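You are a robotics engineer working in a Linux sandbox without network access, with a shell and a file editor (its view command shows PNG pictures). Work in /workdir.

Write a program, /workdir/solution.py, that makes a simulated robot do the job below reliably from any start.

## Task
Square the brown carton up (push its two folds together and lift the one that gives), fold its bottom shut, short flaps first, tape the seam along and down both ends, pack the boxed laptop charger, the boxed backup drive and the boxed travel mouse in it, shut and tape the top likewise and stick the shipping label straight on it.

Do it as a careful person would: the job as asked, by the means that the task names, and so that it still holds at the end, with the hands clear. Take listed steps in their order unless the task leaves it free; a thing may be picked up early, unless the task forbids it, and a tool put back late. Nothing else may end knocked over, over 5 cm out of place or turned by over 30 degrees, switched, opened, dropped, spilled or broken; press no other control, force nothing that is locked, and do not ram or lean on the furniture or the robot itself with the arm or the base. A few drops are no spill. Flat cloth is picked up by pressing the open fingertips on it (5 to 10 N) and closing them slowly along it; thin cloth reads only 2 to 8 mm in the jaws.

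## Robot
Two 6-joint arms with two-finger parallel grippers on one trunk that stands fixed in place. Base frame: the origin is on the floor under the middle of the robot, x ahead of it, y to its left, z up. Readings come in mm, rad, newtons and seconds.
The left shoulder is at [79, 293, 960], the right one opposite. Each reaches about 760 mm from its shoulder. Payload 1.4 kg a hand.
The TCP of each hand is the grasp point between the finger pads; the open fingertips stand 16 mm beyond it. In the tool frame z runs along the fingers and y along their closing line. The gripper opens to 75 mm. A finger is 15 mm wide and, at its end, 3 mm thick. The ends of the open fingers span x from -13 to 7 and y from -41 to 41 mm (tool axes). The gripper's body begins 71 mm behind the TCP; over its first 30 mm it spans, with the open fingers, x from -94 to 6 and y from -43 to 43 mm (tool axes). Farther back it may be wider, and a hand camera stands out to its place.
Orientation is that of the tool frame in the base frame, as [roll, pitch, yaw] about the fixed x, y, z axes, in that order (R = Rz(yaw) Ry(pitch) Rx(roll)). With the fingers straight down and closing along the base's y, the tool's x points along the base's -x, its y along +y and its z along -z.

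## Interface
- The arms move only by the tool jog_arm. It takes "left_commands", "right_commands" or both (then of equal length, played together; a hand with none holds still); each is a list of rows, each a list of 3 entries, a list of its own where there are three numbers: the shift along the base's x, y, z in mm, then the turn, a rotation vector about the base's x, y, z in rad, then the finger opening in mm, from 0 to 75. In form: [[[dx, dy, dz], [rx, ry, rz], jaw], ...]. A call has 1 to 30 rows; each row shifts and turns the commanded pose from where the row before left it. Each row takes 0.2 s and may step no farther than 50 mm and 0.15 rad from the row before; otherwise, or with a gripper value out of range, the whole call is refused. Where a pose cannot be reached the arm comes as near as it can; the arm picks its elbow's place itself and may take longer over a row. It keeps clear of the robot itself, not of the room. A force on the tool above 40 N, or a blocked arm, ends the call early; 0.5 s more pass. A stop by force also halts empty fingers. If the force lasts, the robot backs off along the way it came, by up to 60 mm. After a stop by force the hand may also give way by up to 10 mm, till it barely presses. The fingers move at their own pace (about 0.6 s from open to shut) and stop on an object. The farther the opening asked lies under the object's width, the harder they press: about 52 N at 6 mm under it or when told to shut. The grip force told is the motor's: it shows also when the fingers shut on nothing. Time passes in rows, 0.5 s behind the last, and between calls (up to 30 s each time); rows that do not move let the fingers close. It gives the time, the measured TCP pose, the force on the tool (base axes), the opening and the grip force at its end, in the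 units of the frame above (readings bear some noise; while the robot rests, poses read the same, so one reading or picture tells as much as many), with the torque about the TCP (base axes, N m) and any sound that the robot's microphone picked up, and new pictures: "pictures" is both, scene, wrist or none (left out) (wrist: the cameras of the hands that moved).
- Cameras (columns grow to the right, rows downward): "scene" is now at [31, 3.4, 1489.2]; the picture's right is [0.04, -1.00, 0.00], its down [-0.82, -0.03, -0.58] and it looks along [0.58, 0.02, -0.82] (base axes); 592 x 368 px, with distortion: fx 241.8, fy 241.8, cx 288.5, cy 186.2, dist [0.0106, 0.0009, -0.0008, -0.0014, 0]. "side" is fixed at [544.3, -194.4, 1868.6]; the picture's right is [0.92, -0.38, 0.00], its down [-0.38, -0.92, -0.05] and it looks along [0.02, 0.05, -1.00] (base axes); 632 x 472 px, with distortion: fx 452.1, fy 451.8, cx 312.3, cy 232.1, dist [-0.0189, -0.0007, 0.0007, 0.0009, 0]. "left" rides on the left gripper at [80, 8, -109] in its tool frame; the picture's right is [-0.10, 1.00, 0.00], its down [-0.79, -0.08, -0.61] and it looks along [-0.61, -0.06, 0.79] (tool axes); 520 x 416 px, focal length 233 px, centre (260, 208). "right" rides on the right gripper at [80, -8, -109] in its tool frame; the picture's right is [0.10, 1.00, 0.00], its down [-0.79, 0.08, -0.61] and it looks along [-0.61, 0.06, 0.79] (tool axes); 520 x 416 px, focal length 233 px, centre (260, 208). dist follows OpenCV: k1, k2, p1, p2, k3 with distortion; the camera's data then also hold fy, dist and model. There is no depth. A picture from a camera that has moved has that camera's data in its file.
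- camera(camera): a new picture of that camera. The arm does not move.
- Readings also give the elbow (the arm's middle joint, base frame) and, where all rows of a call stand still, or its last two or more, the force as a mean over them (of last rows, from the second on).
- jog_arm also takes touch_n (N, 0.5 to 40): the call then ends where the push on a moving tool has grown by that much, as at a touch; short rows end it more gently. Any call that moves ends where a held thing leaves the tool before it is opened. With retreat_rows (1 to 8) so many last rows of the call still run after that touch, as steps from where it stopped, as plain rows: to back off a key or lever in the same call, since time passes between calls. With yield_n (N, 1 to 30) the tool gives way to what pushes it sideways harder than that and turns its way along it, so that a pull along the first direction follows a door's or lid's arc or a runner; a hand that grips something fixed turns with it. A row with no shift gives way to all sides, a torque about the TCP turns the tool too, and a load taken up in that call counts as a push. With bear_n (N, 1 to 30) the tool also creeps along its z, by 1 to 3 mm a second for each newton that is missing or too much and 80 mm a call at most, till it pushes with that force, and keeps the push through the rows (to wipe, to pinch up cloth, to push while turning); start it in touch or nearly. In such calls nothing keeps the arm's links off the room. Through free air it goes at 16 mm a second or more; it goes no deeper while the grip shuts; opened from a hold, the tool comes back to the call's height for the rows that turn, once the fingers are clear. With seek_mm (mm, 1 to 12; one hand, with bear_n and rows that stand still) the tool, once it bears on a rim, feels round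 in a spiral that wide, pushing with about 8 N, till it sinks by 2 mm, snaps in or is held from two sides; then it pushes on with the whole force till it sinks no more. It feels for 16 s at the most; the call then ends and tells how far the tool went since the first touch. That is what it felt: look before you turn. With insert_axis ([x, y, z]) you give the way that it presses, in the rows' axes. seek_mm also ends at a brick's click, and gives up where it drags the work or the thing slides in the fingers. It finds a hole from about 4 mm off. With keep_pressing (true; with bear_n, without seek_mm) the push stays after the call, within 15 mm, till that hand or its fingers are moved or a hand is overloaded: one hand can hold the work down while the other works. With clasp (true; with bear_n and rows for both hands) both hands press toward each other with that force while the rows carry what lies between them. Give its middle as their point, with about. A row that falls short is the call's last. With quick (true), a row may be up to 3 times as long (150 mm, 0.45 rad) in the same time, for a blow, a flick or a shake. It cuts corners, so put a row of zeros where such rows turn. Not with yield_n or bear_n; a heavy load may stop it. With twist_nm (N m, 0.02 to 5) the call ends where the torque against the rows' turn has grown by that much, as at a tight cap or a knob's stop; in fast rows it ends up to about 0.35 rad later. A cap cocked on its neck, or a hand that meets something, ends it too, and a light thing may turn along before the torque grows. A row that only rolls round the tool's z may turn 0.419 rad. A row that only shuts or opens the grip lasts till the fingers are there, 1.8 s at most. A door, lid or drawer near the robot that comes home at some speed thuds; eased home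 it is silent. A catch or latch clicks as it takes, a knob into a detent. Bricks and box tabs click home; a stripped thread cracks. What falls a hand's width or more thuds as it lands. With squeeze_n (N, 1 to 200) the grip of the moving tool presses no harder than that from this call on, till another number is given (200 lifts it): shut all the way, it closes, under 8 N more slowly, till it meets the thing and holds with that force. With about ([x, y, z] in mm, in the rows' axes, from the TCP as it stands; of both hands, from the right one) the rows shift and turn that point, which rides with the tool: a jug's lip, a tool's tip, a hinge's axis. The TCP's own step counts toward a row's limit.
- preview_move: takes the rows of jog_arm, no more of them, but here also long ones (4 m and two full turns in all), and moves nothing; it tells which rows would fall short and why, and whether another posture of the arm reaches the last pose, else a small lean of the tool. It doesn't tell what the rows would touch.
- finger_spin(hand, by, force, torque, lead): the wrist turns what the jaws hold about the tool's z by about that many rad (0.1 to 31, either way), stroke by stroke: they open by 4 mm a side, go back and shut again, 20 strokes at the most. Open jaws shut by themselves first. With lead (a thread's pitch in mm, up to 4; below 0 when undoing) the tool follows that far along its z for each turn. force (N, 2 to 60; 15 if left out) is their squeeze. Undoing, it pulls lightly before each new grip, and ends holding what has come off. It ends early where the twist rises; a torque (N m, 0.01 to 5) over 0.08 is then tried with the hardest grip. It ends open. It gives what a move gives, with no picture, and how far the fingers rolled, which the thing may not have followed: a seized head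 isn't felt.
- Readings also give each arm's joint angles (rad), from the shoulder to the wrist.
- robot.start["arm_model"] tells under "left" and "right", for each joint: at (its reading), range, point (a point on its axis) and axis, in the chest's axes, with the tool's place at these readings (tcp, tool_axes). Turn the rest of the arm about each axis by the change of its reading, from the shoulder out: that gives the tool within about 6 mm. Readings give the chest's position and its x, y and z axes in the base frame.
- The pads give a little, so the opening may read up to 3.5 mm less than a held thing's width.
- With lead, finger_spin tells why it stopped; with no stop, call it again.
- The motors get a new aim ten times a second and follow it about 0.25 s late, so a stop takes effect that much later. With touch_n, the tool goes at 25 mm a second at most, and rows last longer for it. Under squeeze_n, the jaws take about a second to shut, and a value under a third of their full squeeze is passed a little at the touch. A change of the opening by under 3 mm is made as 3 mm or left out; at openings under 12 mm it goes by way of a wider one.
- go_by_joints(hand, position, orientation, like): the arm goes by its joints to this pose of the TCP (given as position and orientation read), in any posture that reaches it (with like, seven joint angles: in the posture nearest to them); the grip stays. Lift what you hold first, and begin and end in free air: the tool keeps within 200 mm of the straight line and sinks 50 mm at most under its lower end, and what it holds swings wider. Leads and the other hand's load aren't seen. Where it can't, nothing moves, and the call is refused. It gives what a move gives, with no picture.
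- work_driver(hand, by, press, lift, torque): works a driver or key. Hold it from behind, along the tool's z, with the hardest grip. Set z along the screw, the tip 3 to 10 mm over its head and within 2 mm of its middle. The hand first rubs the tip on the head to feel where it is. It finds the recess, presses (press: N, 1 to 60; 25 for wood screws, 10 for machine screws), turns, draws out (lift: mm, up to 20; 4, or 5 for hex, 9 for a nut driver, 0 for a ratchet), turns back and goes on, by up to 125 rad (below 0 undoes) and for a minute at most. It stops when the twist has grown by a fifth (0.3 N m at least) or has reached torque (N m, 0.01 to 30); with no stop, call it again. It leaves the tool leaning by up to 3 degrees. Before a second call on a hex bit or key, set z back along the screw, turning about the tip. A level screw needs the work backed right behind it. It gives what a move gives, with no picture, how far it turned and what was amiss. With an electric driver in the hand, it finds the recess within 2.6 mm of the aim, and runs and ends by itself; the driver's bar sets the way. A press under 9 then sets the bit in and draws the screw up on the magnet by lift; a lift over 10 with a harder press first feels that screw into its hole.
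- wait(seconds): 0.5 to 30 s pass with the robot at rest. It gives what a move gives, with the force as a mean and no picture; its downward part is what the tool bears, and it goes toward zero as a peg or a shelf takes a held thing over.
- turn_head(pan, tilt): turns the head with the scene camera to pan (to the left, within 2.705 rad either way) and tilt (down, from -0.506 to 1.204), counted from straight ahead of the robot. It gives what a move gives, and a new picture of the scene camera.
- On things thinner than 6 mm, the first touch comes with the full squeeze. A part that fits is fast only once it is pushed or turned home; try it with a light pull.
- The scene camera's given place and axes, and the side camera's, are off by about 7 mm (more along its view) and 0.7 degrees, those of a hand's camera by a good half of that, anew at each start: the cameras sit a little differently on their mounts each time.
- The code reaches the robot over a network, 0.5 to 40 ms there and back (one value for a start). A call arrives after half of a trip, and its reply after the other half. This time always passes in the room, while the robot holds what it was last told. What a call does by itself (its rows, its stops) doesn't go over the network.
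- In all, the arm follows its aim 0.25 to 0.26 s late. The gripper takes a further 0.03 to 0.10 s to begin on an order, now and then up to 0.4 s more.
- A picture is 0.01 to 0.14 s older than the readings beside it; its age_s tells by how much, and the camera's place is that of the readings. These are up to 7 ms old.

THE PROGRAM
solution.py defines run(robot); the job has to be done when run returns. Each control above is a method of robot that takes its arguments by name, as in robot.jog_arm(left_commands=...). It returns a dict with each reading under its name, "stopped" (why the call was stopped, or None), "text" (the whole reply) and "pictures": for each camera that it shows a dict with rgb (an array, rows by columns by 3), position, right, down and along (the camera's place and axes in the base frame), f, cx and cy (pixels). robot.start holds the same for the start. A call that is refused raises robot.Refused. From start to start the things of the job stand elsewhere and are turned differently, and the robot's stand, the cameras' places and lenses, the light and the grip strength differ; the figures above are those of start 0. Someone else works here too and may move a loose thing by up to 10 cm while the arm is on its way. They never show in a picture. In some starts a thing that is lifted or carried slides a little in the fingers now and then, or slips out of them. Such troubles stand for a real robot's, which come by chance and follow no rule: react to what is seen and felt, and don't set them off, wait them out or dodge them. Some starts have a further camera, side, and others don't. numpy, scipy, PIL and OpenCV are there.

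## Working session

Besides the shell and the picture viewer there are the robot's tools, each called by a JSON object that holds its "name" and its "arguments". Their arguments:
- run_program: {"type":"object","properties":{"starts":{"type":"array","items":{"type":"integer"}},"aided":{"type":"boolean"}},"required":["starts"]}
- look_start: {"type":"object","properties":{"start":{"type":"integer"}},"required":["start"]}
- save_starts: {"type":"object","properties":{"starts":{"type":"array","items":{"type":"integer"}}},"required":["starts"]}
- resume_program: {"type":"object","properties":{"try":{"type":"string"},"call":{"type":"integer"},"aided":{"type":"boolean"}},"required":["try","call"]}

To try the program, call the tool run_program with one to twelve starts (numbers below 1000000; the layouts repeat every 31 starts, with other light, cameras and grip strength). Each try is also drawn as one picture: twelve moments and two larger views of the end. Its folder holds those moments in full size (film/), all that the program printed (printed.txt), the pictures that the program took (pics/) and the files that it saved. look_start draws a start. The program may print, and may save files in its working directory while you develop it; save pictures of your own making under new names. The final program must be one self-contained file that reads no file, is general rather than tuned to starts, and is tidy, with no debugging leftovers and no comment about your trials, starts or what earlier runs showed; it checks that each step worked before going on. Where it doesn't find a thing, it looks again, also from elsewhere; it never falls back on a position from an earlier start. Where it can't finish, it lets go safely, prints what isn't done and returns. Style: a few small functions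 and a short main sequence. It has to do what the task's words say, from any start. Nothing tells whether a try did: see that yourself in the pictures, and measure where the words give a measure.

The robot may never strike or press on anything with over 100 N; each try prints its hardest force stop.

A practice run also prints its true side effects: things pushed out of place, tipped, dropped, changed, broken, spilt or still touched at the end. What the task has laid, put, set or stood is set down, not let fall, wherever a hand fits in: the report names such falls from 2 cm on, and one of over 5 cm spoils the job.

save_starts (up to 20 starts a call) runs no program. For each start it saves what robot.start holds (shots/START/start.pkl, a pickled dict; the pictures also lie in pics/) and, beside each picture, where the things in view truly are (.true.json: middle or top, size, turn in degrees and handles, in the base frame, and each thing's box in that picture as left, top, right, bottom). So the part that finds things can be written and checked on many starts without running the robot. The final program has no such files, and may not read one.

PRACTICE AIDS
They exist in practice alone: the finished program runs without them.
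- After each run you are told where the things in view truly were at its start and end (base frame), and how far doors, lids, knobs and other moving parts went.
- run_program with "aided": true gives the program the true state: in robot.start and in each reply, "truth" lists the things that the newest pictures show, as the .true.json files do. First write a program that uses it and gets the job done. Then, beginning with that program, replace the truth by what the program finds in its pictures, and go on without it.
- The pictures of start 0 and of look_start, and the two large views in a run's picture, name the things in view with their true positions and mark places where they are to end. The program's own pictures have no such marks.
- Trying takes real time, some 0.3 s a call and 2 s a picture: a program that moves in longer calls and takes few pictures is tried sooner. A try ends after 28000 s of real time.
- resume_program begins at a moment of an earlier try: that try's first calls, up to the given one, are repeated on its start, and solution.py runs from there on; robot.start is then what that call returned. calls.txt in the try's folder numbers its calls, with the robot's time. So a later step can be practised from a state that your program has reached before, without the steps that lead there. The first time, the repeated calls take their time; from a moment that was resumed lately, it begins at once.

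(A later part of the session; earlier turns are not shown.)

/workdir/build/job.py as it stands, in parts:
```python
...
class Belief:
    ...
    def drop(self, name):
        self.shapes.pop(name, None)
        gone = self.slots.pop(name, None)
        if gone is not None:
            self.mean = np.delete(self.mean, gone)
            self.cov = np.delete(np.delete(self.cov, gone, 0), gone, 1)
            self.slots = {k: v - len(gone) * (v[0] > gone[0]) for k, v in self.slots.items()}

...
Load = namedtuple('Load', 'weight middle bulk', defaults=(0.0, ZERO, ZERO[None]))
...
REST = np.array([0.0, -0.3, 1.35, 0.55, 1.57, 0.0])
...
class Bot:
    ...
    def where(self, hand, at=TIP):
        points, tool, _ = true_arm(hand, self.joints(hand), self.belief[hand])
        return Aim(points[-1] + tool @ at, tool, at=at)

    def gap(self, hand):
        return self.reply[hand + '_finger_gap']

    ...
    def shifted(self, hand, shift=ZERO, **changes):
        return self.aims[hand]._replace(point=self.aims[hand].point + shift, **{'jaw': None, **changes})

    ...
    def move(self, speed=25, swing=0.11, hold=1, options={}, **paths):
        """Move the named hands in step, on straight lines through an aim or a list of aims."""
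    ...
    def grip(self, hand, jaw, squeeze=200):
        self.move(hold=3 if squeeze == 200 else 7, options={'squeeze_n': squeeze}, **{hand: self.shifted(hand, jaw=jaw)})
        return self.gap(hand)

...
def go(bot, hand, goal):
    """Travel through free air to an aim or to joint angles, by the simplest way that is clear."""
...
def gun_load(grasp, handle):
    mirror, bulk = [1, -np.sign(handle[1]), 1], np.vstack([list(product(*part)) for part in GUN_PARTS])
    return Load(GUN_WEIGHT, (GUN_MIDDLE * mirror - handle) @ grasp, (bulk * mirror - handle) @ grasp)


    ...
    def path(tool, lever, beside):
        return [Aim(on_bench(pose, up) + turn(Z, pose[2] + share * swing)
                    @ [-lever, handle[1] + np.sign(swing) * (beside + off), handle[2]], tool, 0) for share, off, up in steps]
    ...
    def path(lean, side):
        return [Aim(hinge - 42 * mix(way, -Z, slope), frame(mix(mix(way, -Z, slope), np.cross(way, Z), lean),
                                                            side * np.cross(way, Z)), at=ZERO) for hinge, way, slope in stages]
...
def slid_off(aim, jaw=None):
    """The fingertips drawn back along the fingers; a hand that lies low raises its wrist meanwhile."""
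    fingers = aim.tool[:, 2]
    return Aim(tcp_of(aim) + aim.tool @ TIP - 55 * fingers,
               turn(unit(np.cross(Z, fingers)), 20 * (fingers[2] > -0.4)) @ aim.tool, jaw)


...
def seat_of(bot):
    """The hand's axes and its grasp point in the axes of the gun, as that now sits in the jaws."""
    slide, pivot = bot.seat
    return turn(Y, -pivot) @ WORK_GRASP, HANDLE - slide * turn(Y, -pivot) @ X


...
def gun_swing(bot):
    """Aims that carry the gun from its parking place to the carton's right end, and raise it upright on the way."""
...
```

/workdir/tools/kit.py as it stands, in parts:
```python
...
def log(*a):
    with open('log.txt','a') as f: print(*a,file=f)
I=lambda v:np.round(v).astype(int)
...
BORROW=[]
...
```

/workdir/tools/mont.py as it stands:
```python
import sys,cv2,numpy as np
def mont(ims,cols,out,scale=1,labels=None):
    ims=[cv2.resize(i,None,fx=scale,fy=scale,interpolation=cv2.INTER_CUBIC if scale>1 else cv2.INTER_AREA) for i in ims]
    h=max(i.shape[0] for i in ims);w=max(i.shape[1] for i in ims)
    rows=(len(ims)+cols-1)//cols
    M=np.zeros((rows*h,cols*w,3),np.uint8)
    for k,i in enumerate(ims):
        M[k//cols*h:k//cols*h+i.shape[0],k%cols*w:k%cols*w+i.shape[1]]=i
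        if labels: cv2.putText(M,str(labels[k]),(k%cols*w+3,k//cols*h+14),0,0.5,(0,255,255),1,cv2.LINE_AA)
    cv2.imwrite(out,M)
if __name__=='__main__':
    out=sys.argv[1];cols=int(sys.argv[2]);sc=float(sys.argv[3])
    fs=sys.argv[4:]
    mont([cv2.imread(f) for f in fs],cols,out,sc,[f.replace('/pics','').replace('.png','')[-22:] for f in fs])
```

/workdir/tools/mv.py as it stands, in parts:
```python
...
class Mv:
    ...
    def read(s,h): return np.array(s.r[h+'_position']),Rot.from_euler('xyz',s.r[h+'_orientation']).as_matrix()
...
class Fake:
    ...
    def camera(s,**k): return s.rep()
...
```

{"name": "resume_program", "arguments": {"try": "170_start105", "call": 365, "aided": true}}

```text
start 105: the program ran to its end; ended at 646 s after 3 calls; force stops 0; side effects: ct gun is still touched; picture: runs/172_start105/film.png
truly, at the start (base frame, mm): boxed laptop charger middle [404.0, 138.0, 757.0], turned -96.0 degrees; brown carton inside top [437.0, -167.0, 818.0], turned -77.0 degrees; boxed backup drive middle [529.0, 126.0, 752.0], turned 94.0 degrees; boxed travel mouse middle [494.0, 333.0, 758.0], turned 24.0 degrees; shipping label middle [664.0, 144.0, 815.0], turned -99.0 degrees; brown carton left bottom flap middle [391.0, -146.0, 748.0], turned to 0.0 degrees (shut 90.0, open 0.0); brown carton front bottom flap middle [394.0, -176.0, 742.0], turned to 0.0 degrees (shut 90.0, open 0.0); brown carton left wall middle [469.0, -129.0, 748.0], turned to 2.0 degrees (shut 90.0, open 0.0); brown carton left top flap middle [547.0, -111.0, 748.0], turned to 0.0 degrees (shut 90.0, open 0.0); brown carton back bottom flap middle [427.0, -323.0, 751.0], turned to 0.0 degrees (shut 90.0, open 0.0); brown carton front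 top flap middle [558.0, -140.0, 742.0], turned to 0.0 degrees (shut 90.0, open 0.0); brown carton back wall middle [509.0, -304.0, 751.0], turned to 178.0 degrees (shut 90.0, open 0.0)
truly, at the end (base frame, mm): brown carton middle [406.0, -215.0, 861.0], turned -48.0 degrees; boxed laptop charger middle [404.0, 138.0, 757.0], turned -96.0 degrees; brown carton inside top [463.0, -163.0, 901.0], turned -48.0 degrees; boxed backup drive middle [529.0, 126.0, 752.0], turned 94.0 degrees; boxed travel mouse middle [494.0, 333.0, 758.0], turned 24.0 degrees; shipping label middle [664.0, 144.0, 815.0], turned -99.0 degrees; red tape gun middle [415.0, -619.0, 810.0], turned 34.0 degrees
truly, parts that move: brown carton left bottom flap turns from 90 (shut) to 0 (open) degrees: 0 at the start, 0 to 0 on the way, 0 at the end; brown carton front bottom flap turns from 90 (shut) to 0 (open) degrees: 0 at the start, 0 to 90.2 on the way, 90.2 at the end; brown carton left wall turns from 90 (shut) to 0 (open) degrees: 2 at the start, 2 to 2 on the way, 2 at the end; brown carton left top flap turns from 90 (shut) to 0 (open) degrees: 0 at the start, 0 to 0 on the way, 0 at the end; brown carton back bottom flap turns from 90 (shut) to 0 (open) degrees: 0 at the start, 0 to 90.3 on the way, 90.3 at the end; brown carton front top flap turns from 90 (shut) to 0 (open) degrees: 0 at the start, 0 to 0.8 on the way, 0.8 at the end; brown carton back wall turns from 90 (shut) to 0 (open) degrees: 178 at the start, 178 to 178 on the way, 178 at the end; brown carton right wall turns from 90 (shut) to 0 (open) degrees: 90 at the start, 90 to 90 on the way, 90 at the end
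['right_position: [364.3, -675.7, 816.2]', 'right_orientation: [3.115, -0.337, 0.63]', 'right_contact_force: [-1.3, 3.6, -5.0]', 'right_ft_torque: [-0.31, 0.25, 0.01]', 'right_finger_gap: 21.8']
[{'name': 'red tape gun', 'centre': [416.0, -619.0, 810.0], 'size': [307.0, 125.0, 58.0], 'yaw': 34.0, 'tilt': 1, 'foot_top_z': [777.0, 843.0], 'handles': [[348.0, -686.0, 808.0]]}]
[{'name': 'red tape gun', 'centre': [416.0, -619.0, 810.0], 'size': [307.0, 125.0, 58.0], 'yaw': 34.0, 'tilt': 1, 'foot_top_z': [777.0, 843.0], 'handles': [[348.0, -686.0, 808.0]]}]
```

```bash
cd /workdir; cp backup/final_170.py solution.py; python3 tools/mont.py /tmp/o.png 2 1.1 $(ls runs/172_start105/pics/*.png | tail -3)
```

```text
(no output)
```

View /tmp/o.png

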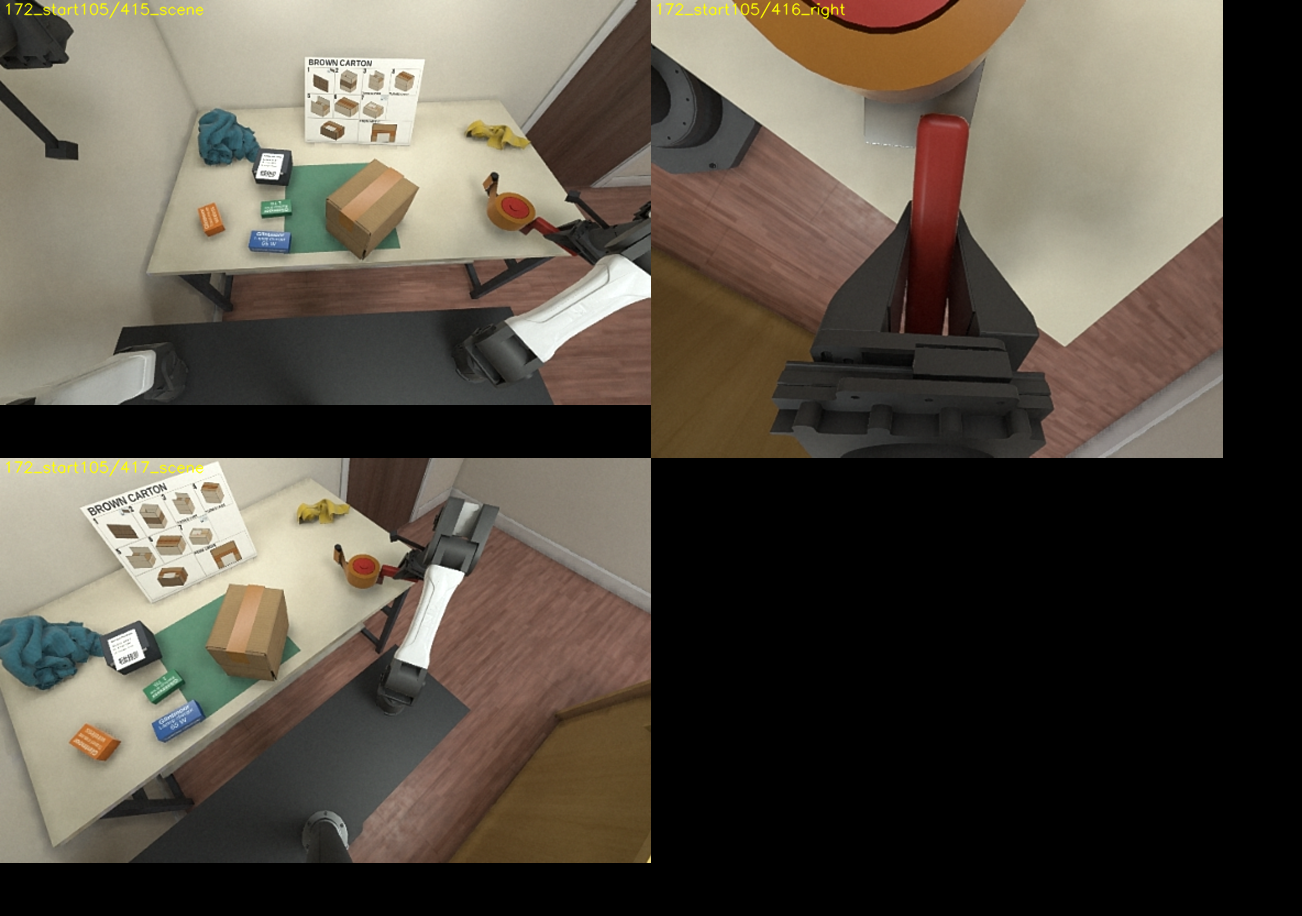

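```bash
cd /workdir && cat > solution.py <<'EOF'
import sys; sys.path.insert(0,'/workdir/tools')
from kit import *
import kit
kit.BORROW[:]=['165_start81',4,364]
def tell(b,tag):
    r=b.robot.camera(camera='scene');t=[t for t in r.get('truth',[]) if 'gun' in t['name']]
    log('>>>',tag,t and (t[0]['centre'],t[0]['yaw'],t[0]['tilt'],t[0]['foot_top_z']),'gap',b.gap('right'))
@guard
def run(b):
    b.seat=(0,0);b.loads['right']=gun_load(*seat_of(b));b.jaws['right']=0.0;b.belief.drop('gun')
    tell(b,'start')
    aims=gun_swing(b)[::-1];here=b.where('right').point
    k=int(np.argmin([np.linalg.norm(a.point-here) for a in aims]));log(k,[I(a.point) for a in aims])
    try: b.move(hold=0,right=aims[k+1:])
    except Trouble as e: log('T',e)
    tell(b,'swung')
    hand='right';b.loads[hand],b.aims[hand]=Load(),b.where(hand)
    b.grip(hand,min(75,b.gap(hand)+15));tell(b,'opened')
    b.move(15,right=slid_off(b.shifted(hand,15*Z)));tell(b,'slid')
    go(b,'right',REST);tell(b,'rest')
EOF
```

```text
(no output)
```

{"name": "resume_program", "arguments": {"try": "170_start105", "call": 364, "aided": true}}

```text
start 105: the program ran to its end; ended at 655 s after 10 calls; force stops 0; side effects: none; picture: runs/173_start105/film.png
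truly, at the start (base frame, mm): boxed laptop charger middle [404.0, 138.0, 757.0], turned -96.0 degrees; brown carton inside top [437.0, -167.0, 818.0], turned -77.0 degrees; boxed backup drive middle [529.0, 126.0, 752.0], turned 94.0 degrees; boxed travel mouse middle [494.0, 333.0, 758.0], turned 24.0 degrees; shipping label middle [664.0, 144.0, 815.0], turned -99.0 degrees; brown carton left bottom flap middle [391.0, -146.0, 748.0], turned to 0.0 degrees (shut 90.0, open 0.0); brown carton front bottom flap middle [394.0, -176.0, 742.0], turned to 0.0 degrees (shut 90.0, open 0.0); brown carton left wall middle [469.0, -129.0, 748.0], turned to 2.0 degrees (shut 90.0, open 0.0); brown carton left top flap middle [547.0, -111.0, 748.0], turned to 0.0 degrees (shut 90.0, open 0.0); brown carton back bottom flap middle [427.0, -323.0, 751.0], turned to 0.0 degrees (shut 90.0, open 0.0); brown carton front top flap middle [558.0, -140.0, 742.0], turned to 0.0 degrees (shut 90.0, open 0.0); brown carton back wall middle [509.0, -304.0, 751.0], turned to 178.0 degrees (shut 90.0, open 0.0)
truly, at the end (base frame, mm): brown carton middle [406.0, -215.0, 861.0], turned -48.0 degrees; boxed laptop charger middle [404.0, 138.0, 757.0], turned -96.0 degrees; brown carton inside top [463.0, -163.0, 901.0], turned -48.0 degrees; boxed backup drive middle [529.0, 126.0, 752.0], turned 94.0 degrees; boxed travel mouse middle [494.0, 333.0, 758.0], turned 24.0 degrees; shipping label middle [664.0, 144.0, 815.0], turned -99.0 degrees
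truly, parts that move: brown carton left bottom flap turns from 90 (shut) to 0 (open) degrees: 0 at the start, 0 to 0 on the way, 0 at the end; brown carton front bottom flap turns from 90 (shut) to 0 (open) degrees: 0 at the start, 0 to 90.2 on the way, 90.2 at the end; brown carton left wall turns from 90 (shut) to 0 (open) degrees: 2 at the start, 2 to 2 on the way, 2 at the end; brown carton left top flap turns from 90 (shut) to 0 (open) degrees: 0 at the start, 0 to 0 on the way, 0 at the end; brown carton back bottom flap turns from 90 (shut) to 0 (open) degrees: 0 at the start, 0 to 90.3 on the way, 90.3 at the end; brown carton front top flap turns from 90 (shut) to 0 (open) degrees: 0 at the start, 0 to 0.8 on the way, 0.8 at the end; brown carton back wall turns from 90 (shut) to 0 (open) degrees: 178 at the start, 178 to 178 on the way, 178 at the end; brown carton right wall turns from 90 (shut) to 0 (open) degrees: 90 at the start, 90 to 90 on the way, 90 at the end
```

```bash
cd /workdir; cp backup/final_170.py solution.py; cut -c1-300 runs/173_start105/log.txt; python3 tools/mont.py /tmp/o.png 3 0.9 $(ls runs/173_start105/pics/*.png | tail -5)
```

```text
>>> start ([451.0, -519.0, 909.0], 92.0, 51, [776.0, 1043.0]) gap 21.8
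7 [array([ 603, -306,  997]), array([ 590, -351,  998]), array([ 571, -395,  998]), array([ 547, -436,  998]), array([ 518, -474,  998]), array([ 509, -520, 1007]), array([ 490, -561,  982]), array([ 465, -599,  932]), array([ 434, -632,  874]), array([ 395, -661,  822]), array([ 351, -683,  789])]
   ? right joints allow a turn about the tool's z of: [0.524, -3.665]
run:14 645 r [ 358 -673  800] e [ 7  9 11] [ 0 -2 -2] F [-1  3 -3] g22 
>>> swung ([408.0, -624.0, 809.0], 31.0, 3, [776.0, 842.0]) gap 21.8
run:18 646 r [ 360 -663  804] e [ 2 11  5] [ 1 -1 -3] F [ 1 -2  0] g37 
>>> opened ([416.0, -642.0, 769.0], 25.0, 0, [740.0, 798.0]) gap 36.8
run:19 648 r [ 349 -673  870] e [7 9 3] [ 1 -1 -4] F [ 0  0 -2] g37 
>>> slid ([416.0, -642.0, 769.0], 25.0, 0, [740.0, 798.0]) gap 36.8
go:957 655 r [ 443 -295 1340] e [3 4 2] [4 1 1] F [1 0 0] g37 
>>> rest [] gap 36.8
```

View /tmp/o.png

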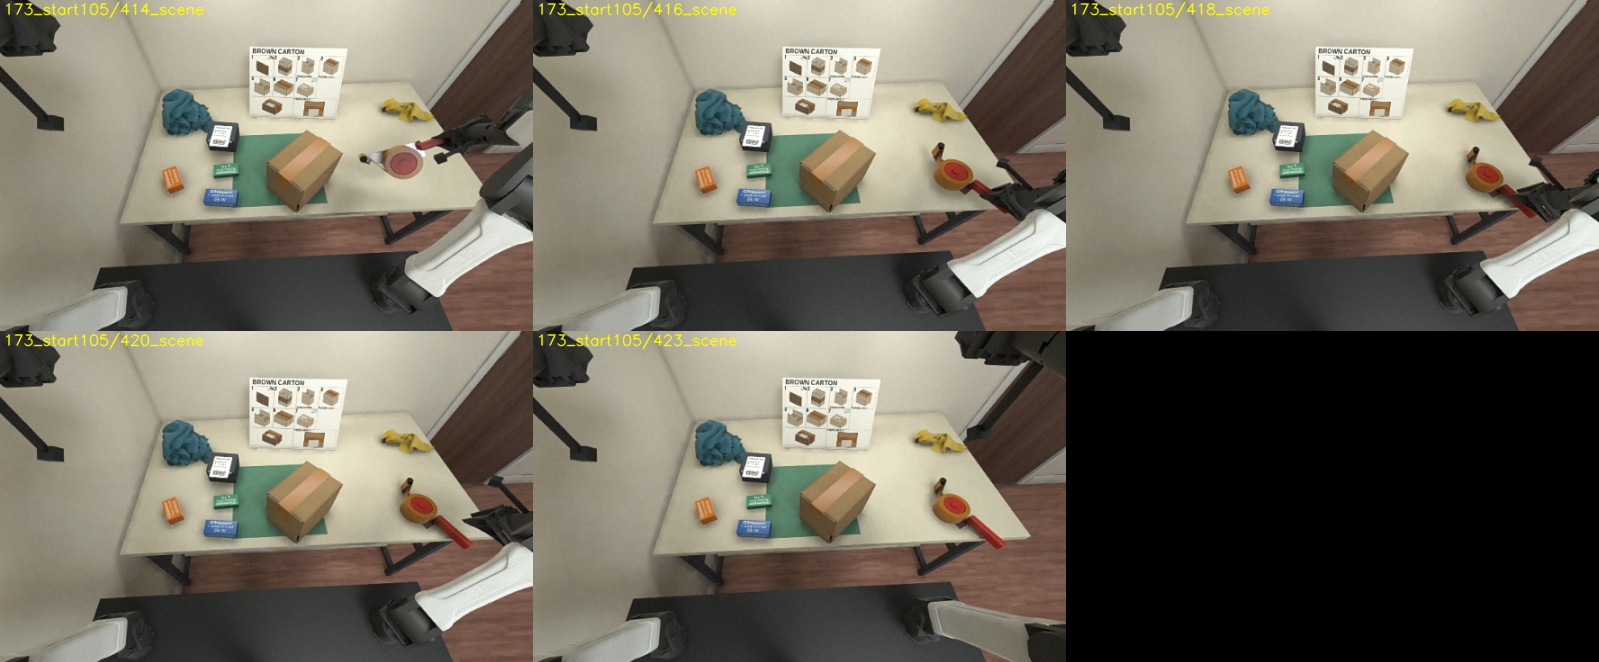

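```bash
cd /workdir && cmp solution.py backup/final_170.py && echo SAME && wc -l solution.py && python3 -c "import ast;ast.parse(open('solution.py').read());print('parses')" && grep -nE "open\(|truth|pickle|imwrite|\.save\(|import " solution.py | head -40; ls -t | head -30
```

```text
SAME
2470 solution.py
parses
5:import re
6:from collections import namedtuple
7:from contextlib import suppress
8:from copy import deepcopy
9:from functools import cache, partial
10:from itertools import cycle, groupby, product
12:import cv2
13:import numpy as np
14:from scipy.ndimage import binary_fill_holes
15:from scipy.spatial.distance import cdist
16:from scipy.spatial.transform import Rotation
solution.py
runs
backup
src
__pycache__
tools
build
v
shots
pics
start0
```

```bash
cd /workdir && tail -120 solution.py; grep -niE "start [0-9]|trial|earlier run|debug|TODO|XXX" solution.py | head
```

```text
def on_top(bot, along, across, up=0.0):
    """A point over the shut carton, measured from the middle of the label's place."""
    origin, u, v = placed(bot.belief['carton'])
    return origin + along * u + (OFF_SEAM + across) * v + (UPRIGHT + BOARD / 2 + up) * Z


def lay_path(bot, grasp):
    """Aims that touch the label's free end down, and then draw the open fingers off it."""
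    heading = bot.belief['carton'][2] - 180
    return [label_aim(on_top(bot, back - LABEL_LONG / 2, 0, up), heading, slope, grasp, jaw, LABEL_LONG + 2)
            for back, up, slope, jaw in ((0, 50, 25, 0), (0, 8, 25, 0), (0, 0, 15, 0), (40, 8, 15, 12), (70, 50, 25, 12))]


def label_grasp(bot, needed=-8):
    grasps = [turn(Z, roll) @ turn(Y, lean) for lean in (0, 12, -12, 24, -24, 36, -36) for roll in (90, -90)]
    walls = obstacles(bot, touched=['feeder', 'carton'])
    plans = (peel_path(bot, grasp) + lay_path(bot, grasp) for grasp in grasps)
    aims = choose(bot, 'left', plans, [walls], enough=12, needed=needed)
    return reaching(bot.belief['feeder'][2] + 90, 20).T @ aims[0].tool


def label_shows(bot, middle, along, across):
    return head_sees(bot, 'white', [[middle + a * along + b * across for a in range(-45, 46, 9)] for b in range(-28, 29, 7)])


def take_label(bot):
    """Pinch the end of the label that overhangs the feeder, and bring it over the carton; gives the grasp."""
    go(bot, 'right', REST)
    look_at(bot, 'left', on_bench(bot.belief['feeder'], FEEDER_TOP))
    confirm(bot, 'feeder', 'left')
    grasp = label_grasp(bot)
    go(bot, 'left', peel_path(bot, grasp)[0])
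    glance(bot, ['scene', 'left'], 'feeder', [3, 3, 2], good=0.13)
    aims = peel_path(bot, grasp)
    lead = bot.arrive('left', aims[1])
    if np.linalg.norm(bot.where('left', aims[1].at).point - aims[1].point) > 10:
        raise Trouble('the fingers do not come to the label')
    bot.grip('left', 0)
    bot.move(5, left=aims[2]._replace(point=aims[2].point + lead))
    bot.move(8, left=aims[3:])
    outline = list(product((-LABEL_WIDE / 2, LABEL_WIDE / 2), (-10, 10), np.linspace(0, LABEL_LONG, 4)))
    bot.loads['left'] = Load(bulk=np.array(outline)[:, [1, 0, 2]] @ grasp)
    go(bot, 'left', lay_path(bot, grasp)[0])
    origin, u, v = placed(bot.belief['feeder'])
    if label_shows(bot, origin + FEEDER_TOP * Z, v, u):
        raise Trouble('the label is still on its feeder')
    return grasp


def dab(bot, aim):
    bot.move(15, hold=0, right=[aim._replace(point=aim.point + up * Z) for up in (10, 3)])
    bot.move(right=aim._replace(force=-12 * Z))
    bot.move(hold=0, right=aim._replace(point=aim.point + 10 * Z))


def stick_label(bot, grasp):
    """Lay the label along the seam, pin its free end, let go, and press it on all over."""
    glance(bot, CAMERAS, 'carton', [4, 4, 2, 0.3, 1, 1, 1, 1])
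    aims, along = lay_path(bot, grasp), level(bot.belief['carton'][2])
    pin = choose(bot, 'right', ([Aim(on_top(bot, -38, 0, up), tool, 0) for up in (45, 12, 0)] for tool in TOOLS
                                if tool[2, 2] < -0.7 and -0.2 < along @ tool[:, 2] < 0.3),
                 [obstacles(bot, touched=['carton'])], aims[2:3], 20)
    bot.move(10, left=aims[1])
    bot.arrive('left', aims[2], 8)
    bot.loads['left'] = Load()
    go(bot, 'right', pin[0])
    bot.move(8, right=pin[1:])
    bot.move(right=bot.shifted('right', force=-8 * Z))
    bot.grip('left', 12)
    bot.move(8, left=aims[3:])
    go(bot, 'left', REST)
    bot.move(right=pin[0])
    spots = [(place, across) for place in (-19, 0, 19) for across in (0, 14, 28, -14, -28)]
    aims = choose(bot, 'right', ([Aim(on_top(bot, *spot), tool, 54) for spot in spots]
                                 for tool in straddling(along, (80, 70, 60))), [obstacles(bot, ['carton'])])
    go(bot, 'right', aims[0]._replace(point=aims[0].point + 45 * Z))
    for aim in aims:
        dab(bot, aim)
    withdraw(bot, 'right')
    go(bot, 'right', REST)


def label_carton(bot):
    for _ in range(3):
        if succeeds(label_grasp, bot, 0) or off_place(bot) < 30:
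            break
        shove_back(bot)
    stick_label(bot, persist(bot, 'feeder', ['left'], take_label))
    if not label_shows(bot, on_top(bot, 0, 0), *placed(bot.belief['carton'])[1:]):
        raise Trouble('the label is not in its place')


# ---------------------------------------------------------------- the job

STEPS = [('find the things', survey),
         ('square the carton up', square_up),
         ('stand it bottom up', stand_tube),
         ('fold the short bottom flaps', shut_short_flaps),
         ('fold the long bottom flaps', shut_long_flaps),
         ('tape the bottom', tape_seam),
         ('turn the carton over', turn_over),
         ('pack it', pack_all),
         ('fold the short top flaps', shut_short_flaps),
         ('fold the long top flaps', shut_long_flaps),
         ('tape the top', tape_seam),
         ('stick the label on', label_carton),
         ('put the tape gun back', lambda bot: persist(bot, 'gun', ['right'], return_gun))]


def run(robot):
    bot = Bot(robot)
    for done, (_, step) in enumerate(STEPS):
        try:
            step(bot)
        except Trouble as trouble:
            for hand in HANDS:
                succeeds(let_go, bot, hand)
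            print(f'Stopped: {trouble}. Not done:', ', '.join(words for words, _ in STEPS[done:]))
            return
1028:    (_, pose, score), trials = likeliest(bot, views, name), []
1033:        trials.append((refine(belief, views, (14, 9, 6, 4), ['mat', name])[name], belief))
1034:    fit, belief = max(trials, key=lambda trial: trial[0])
```

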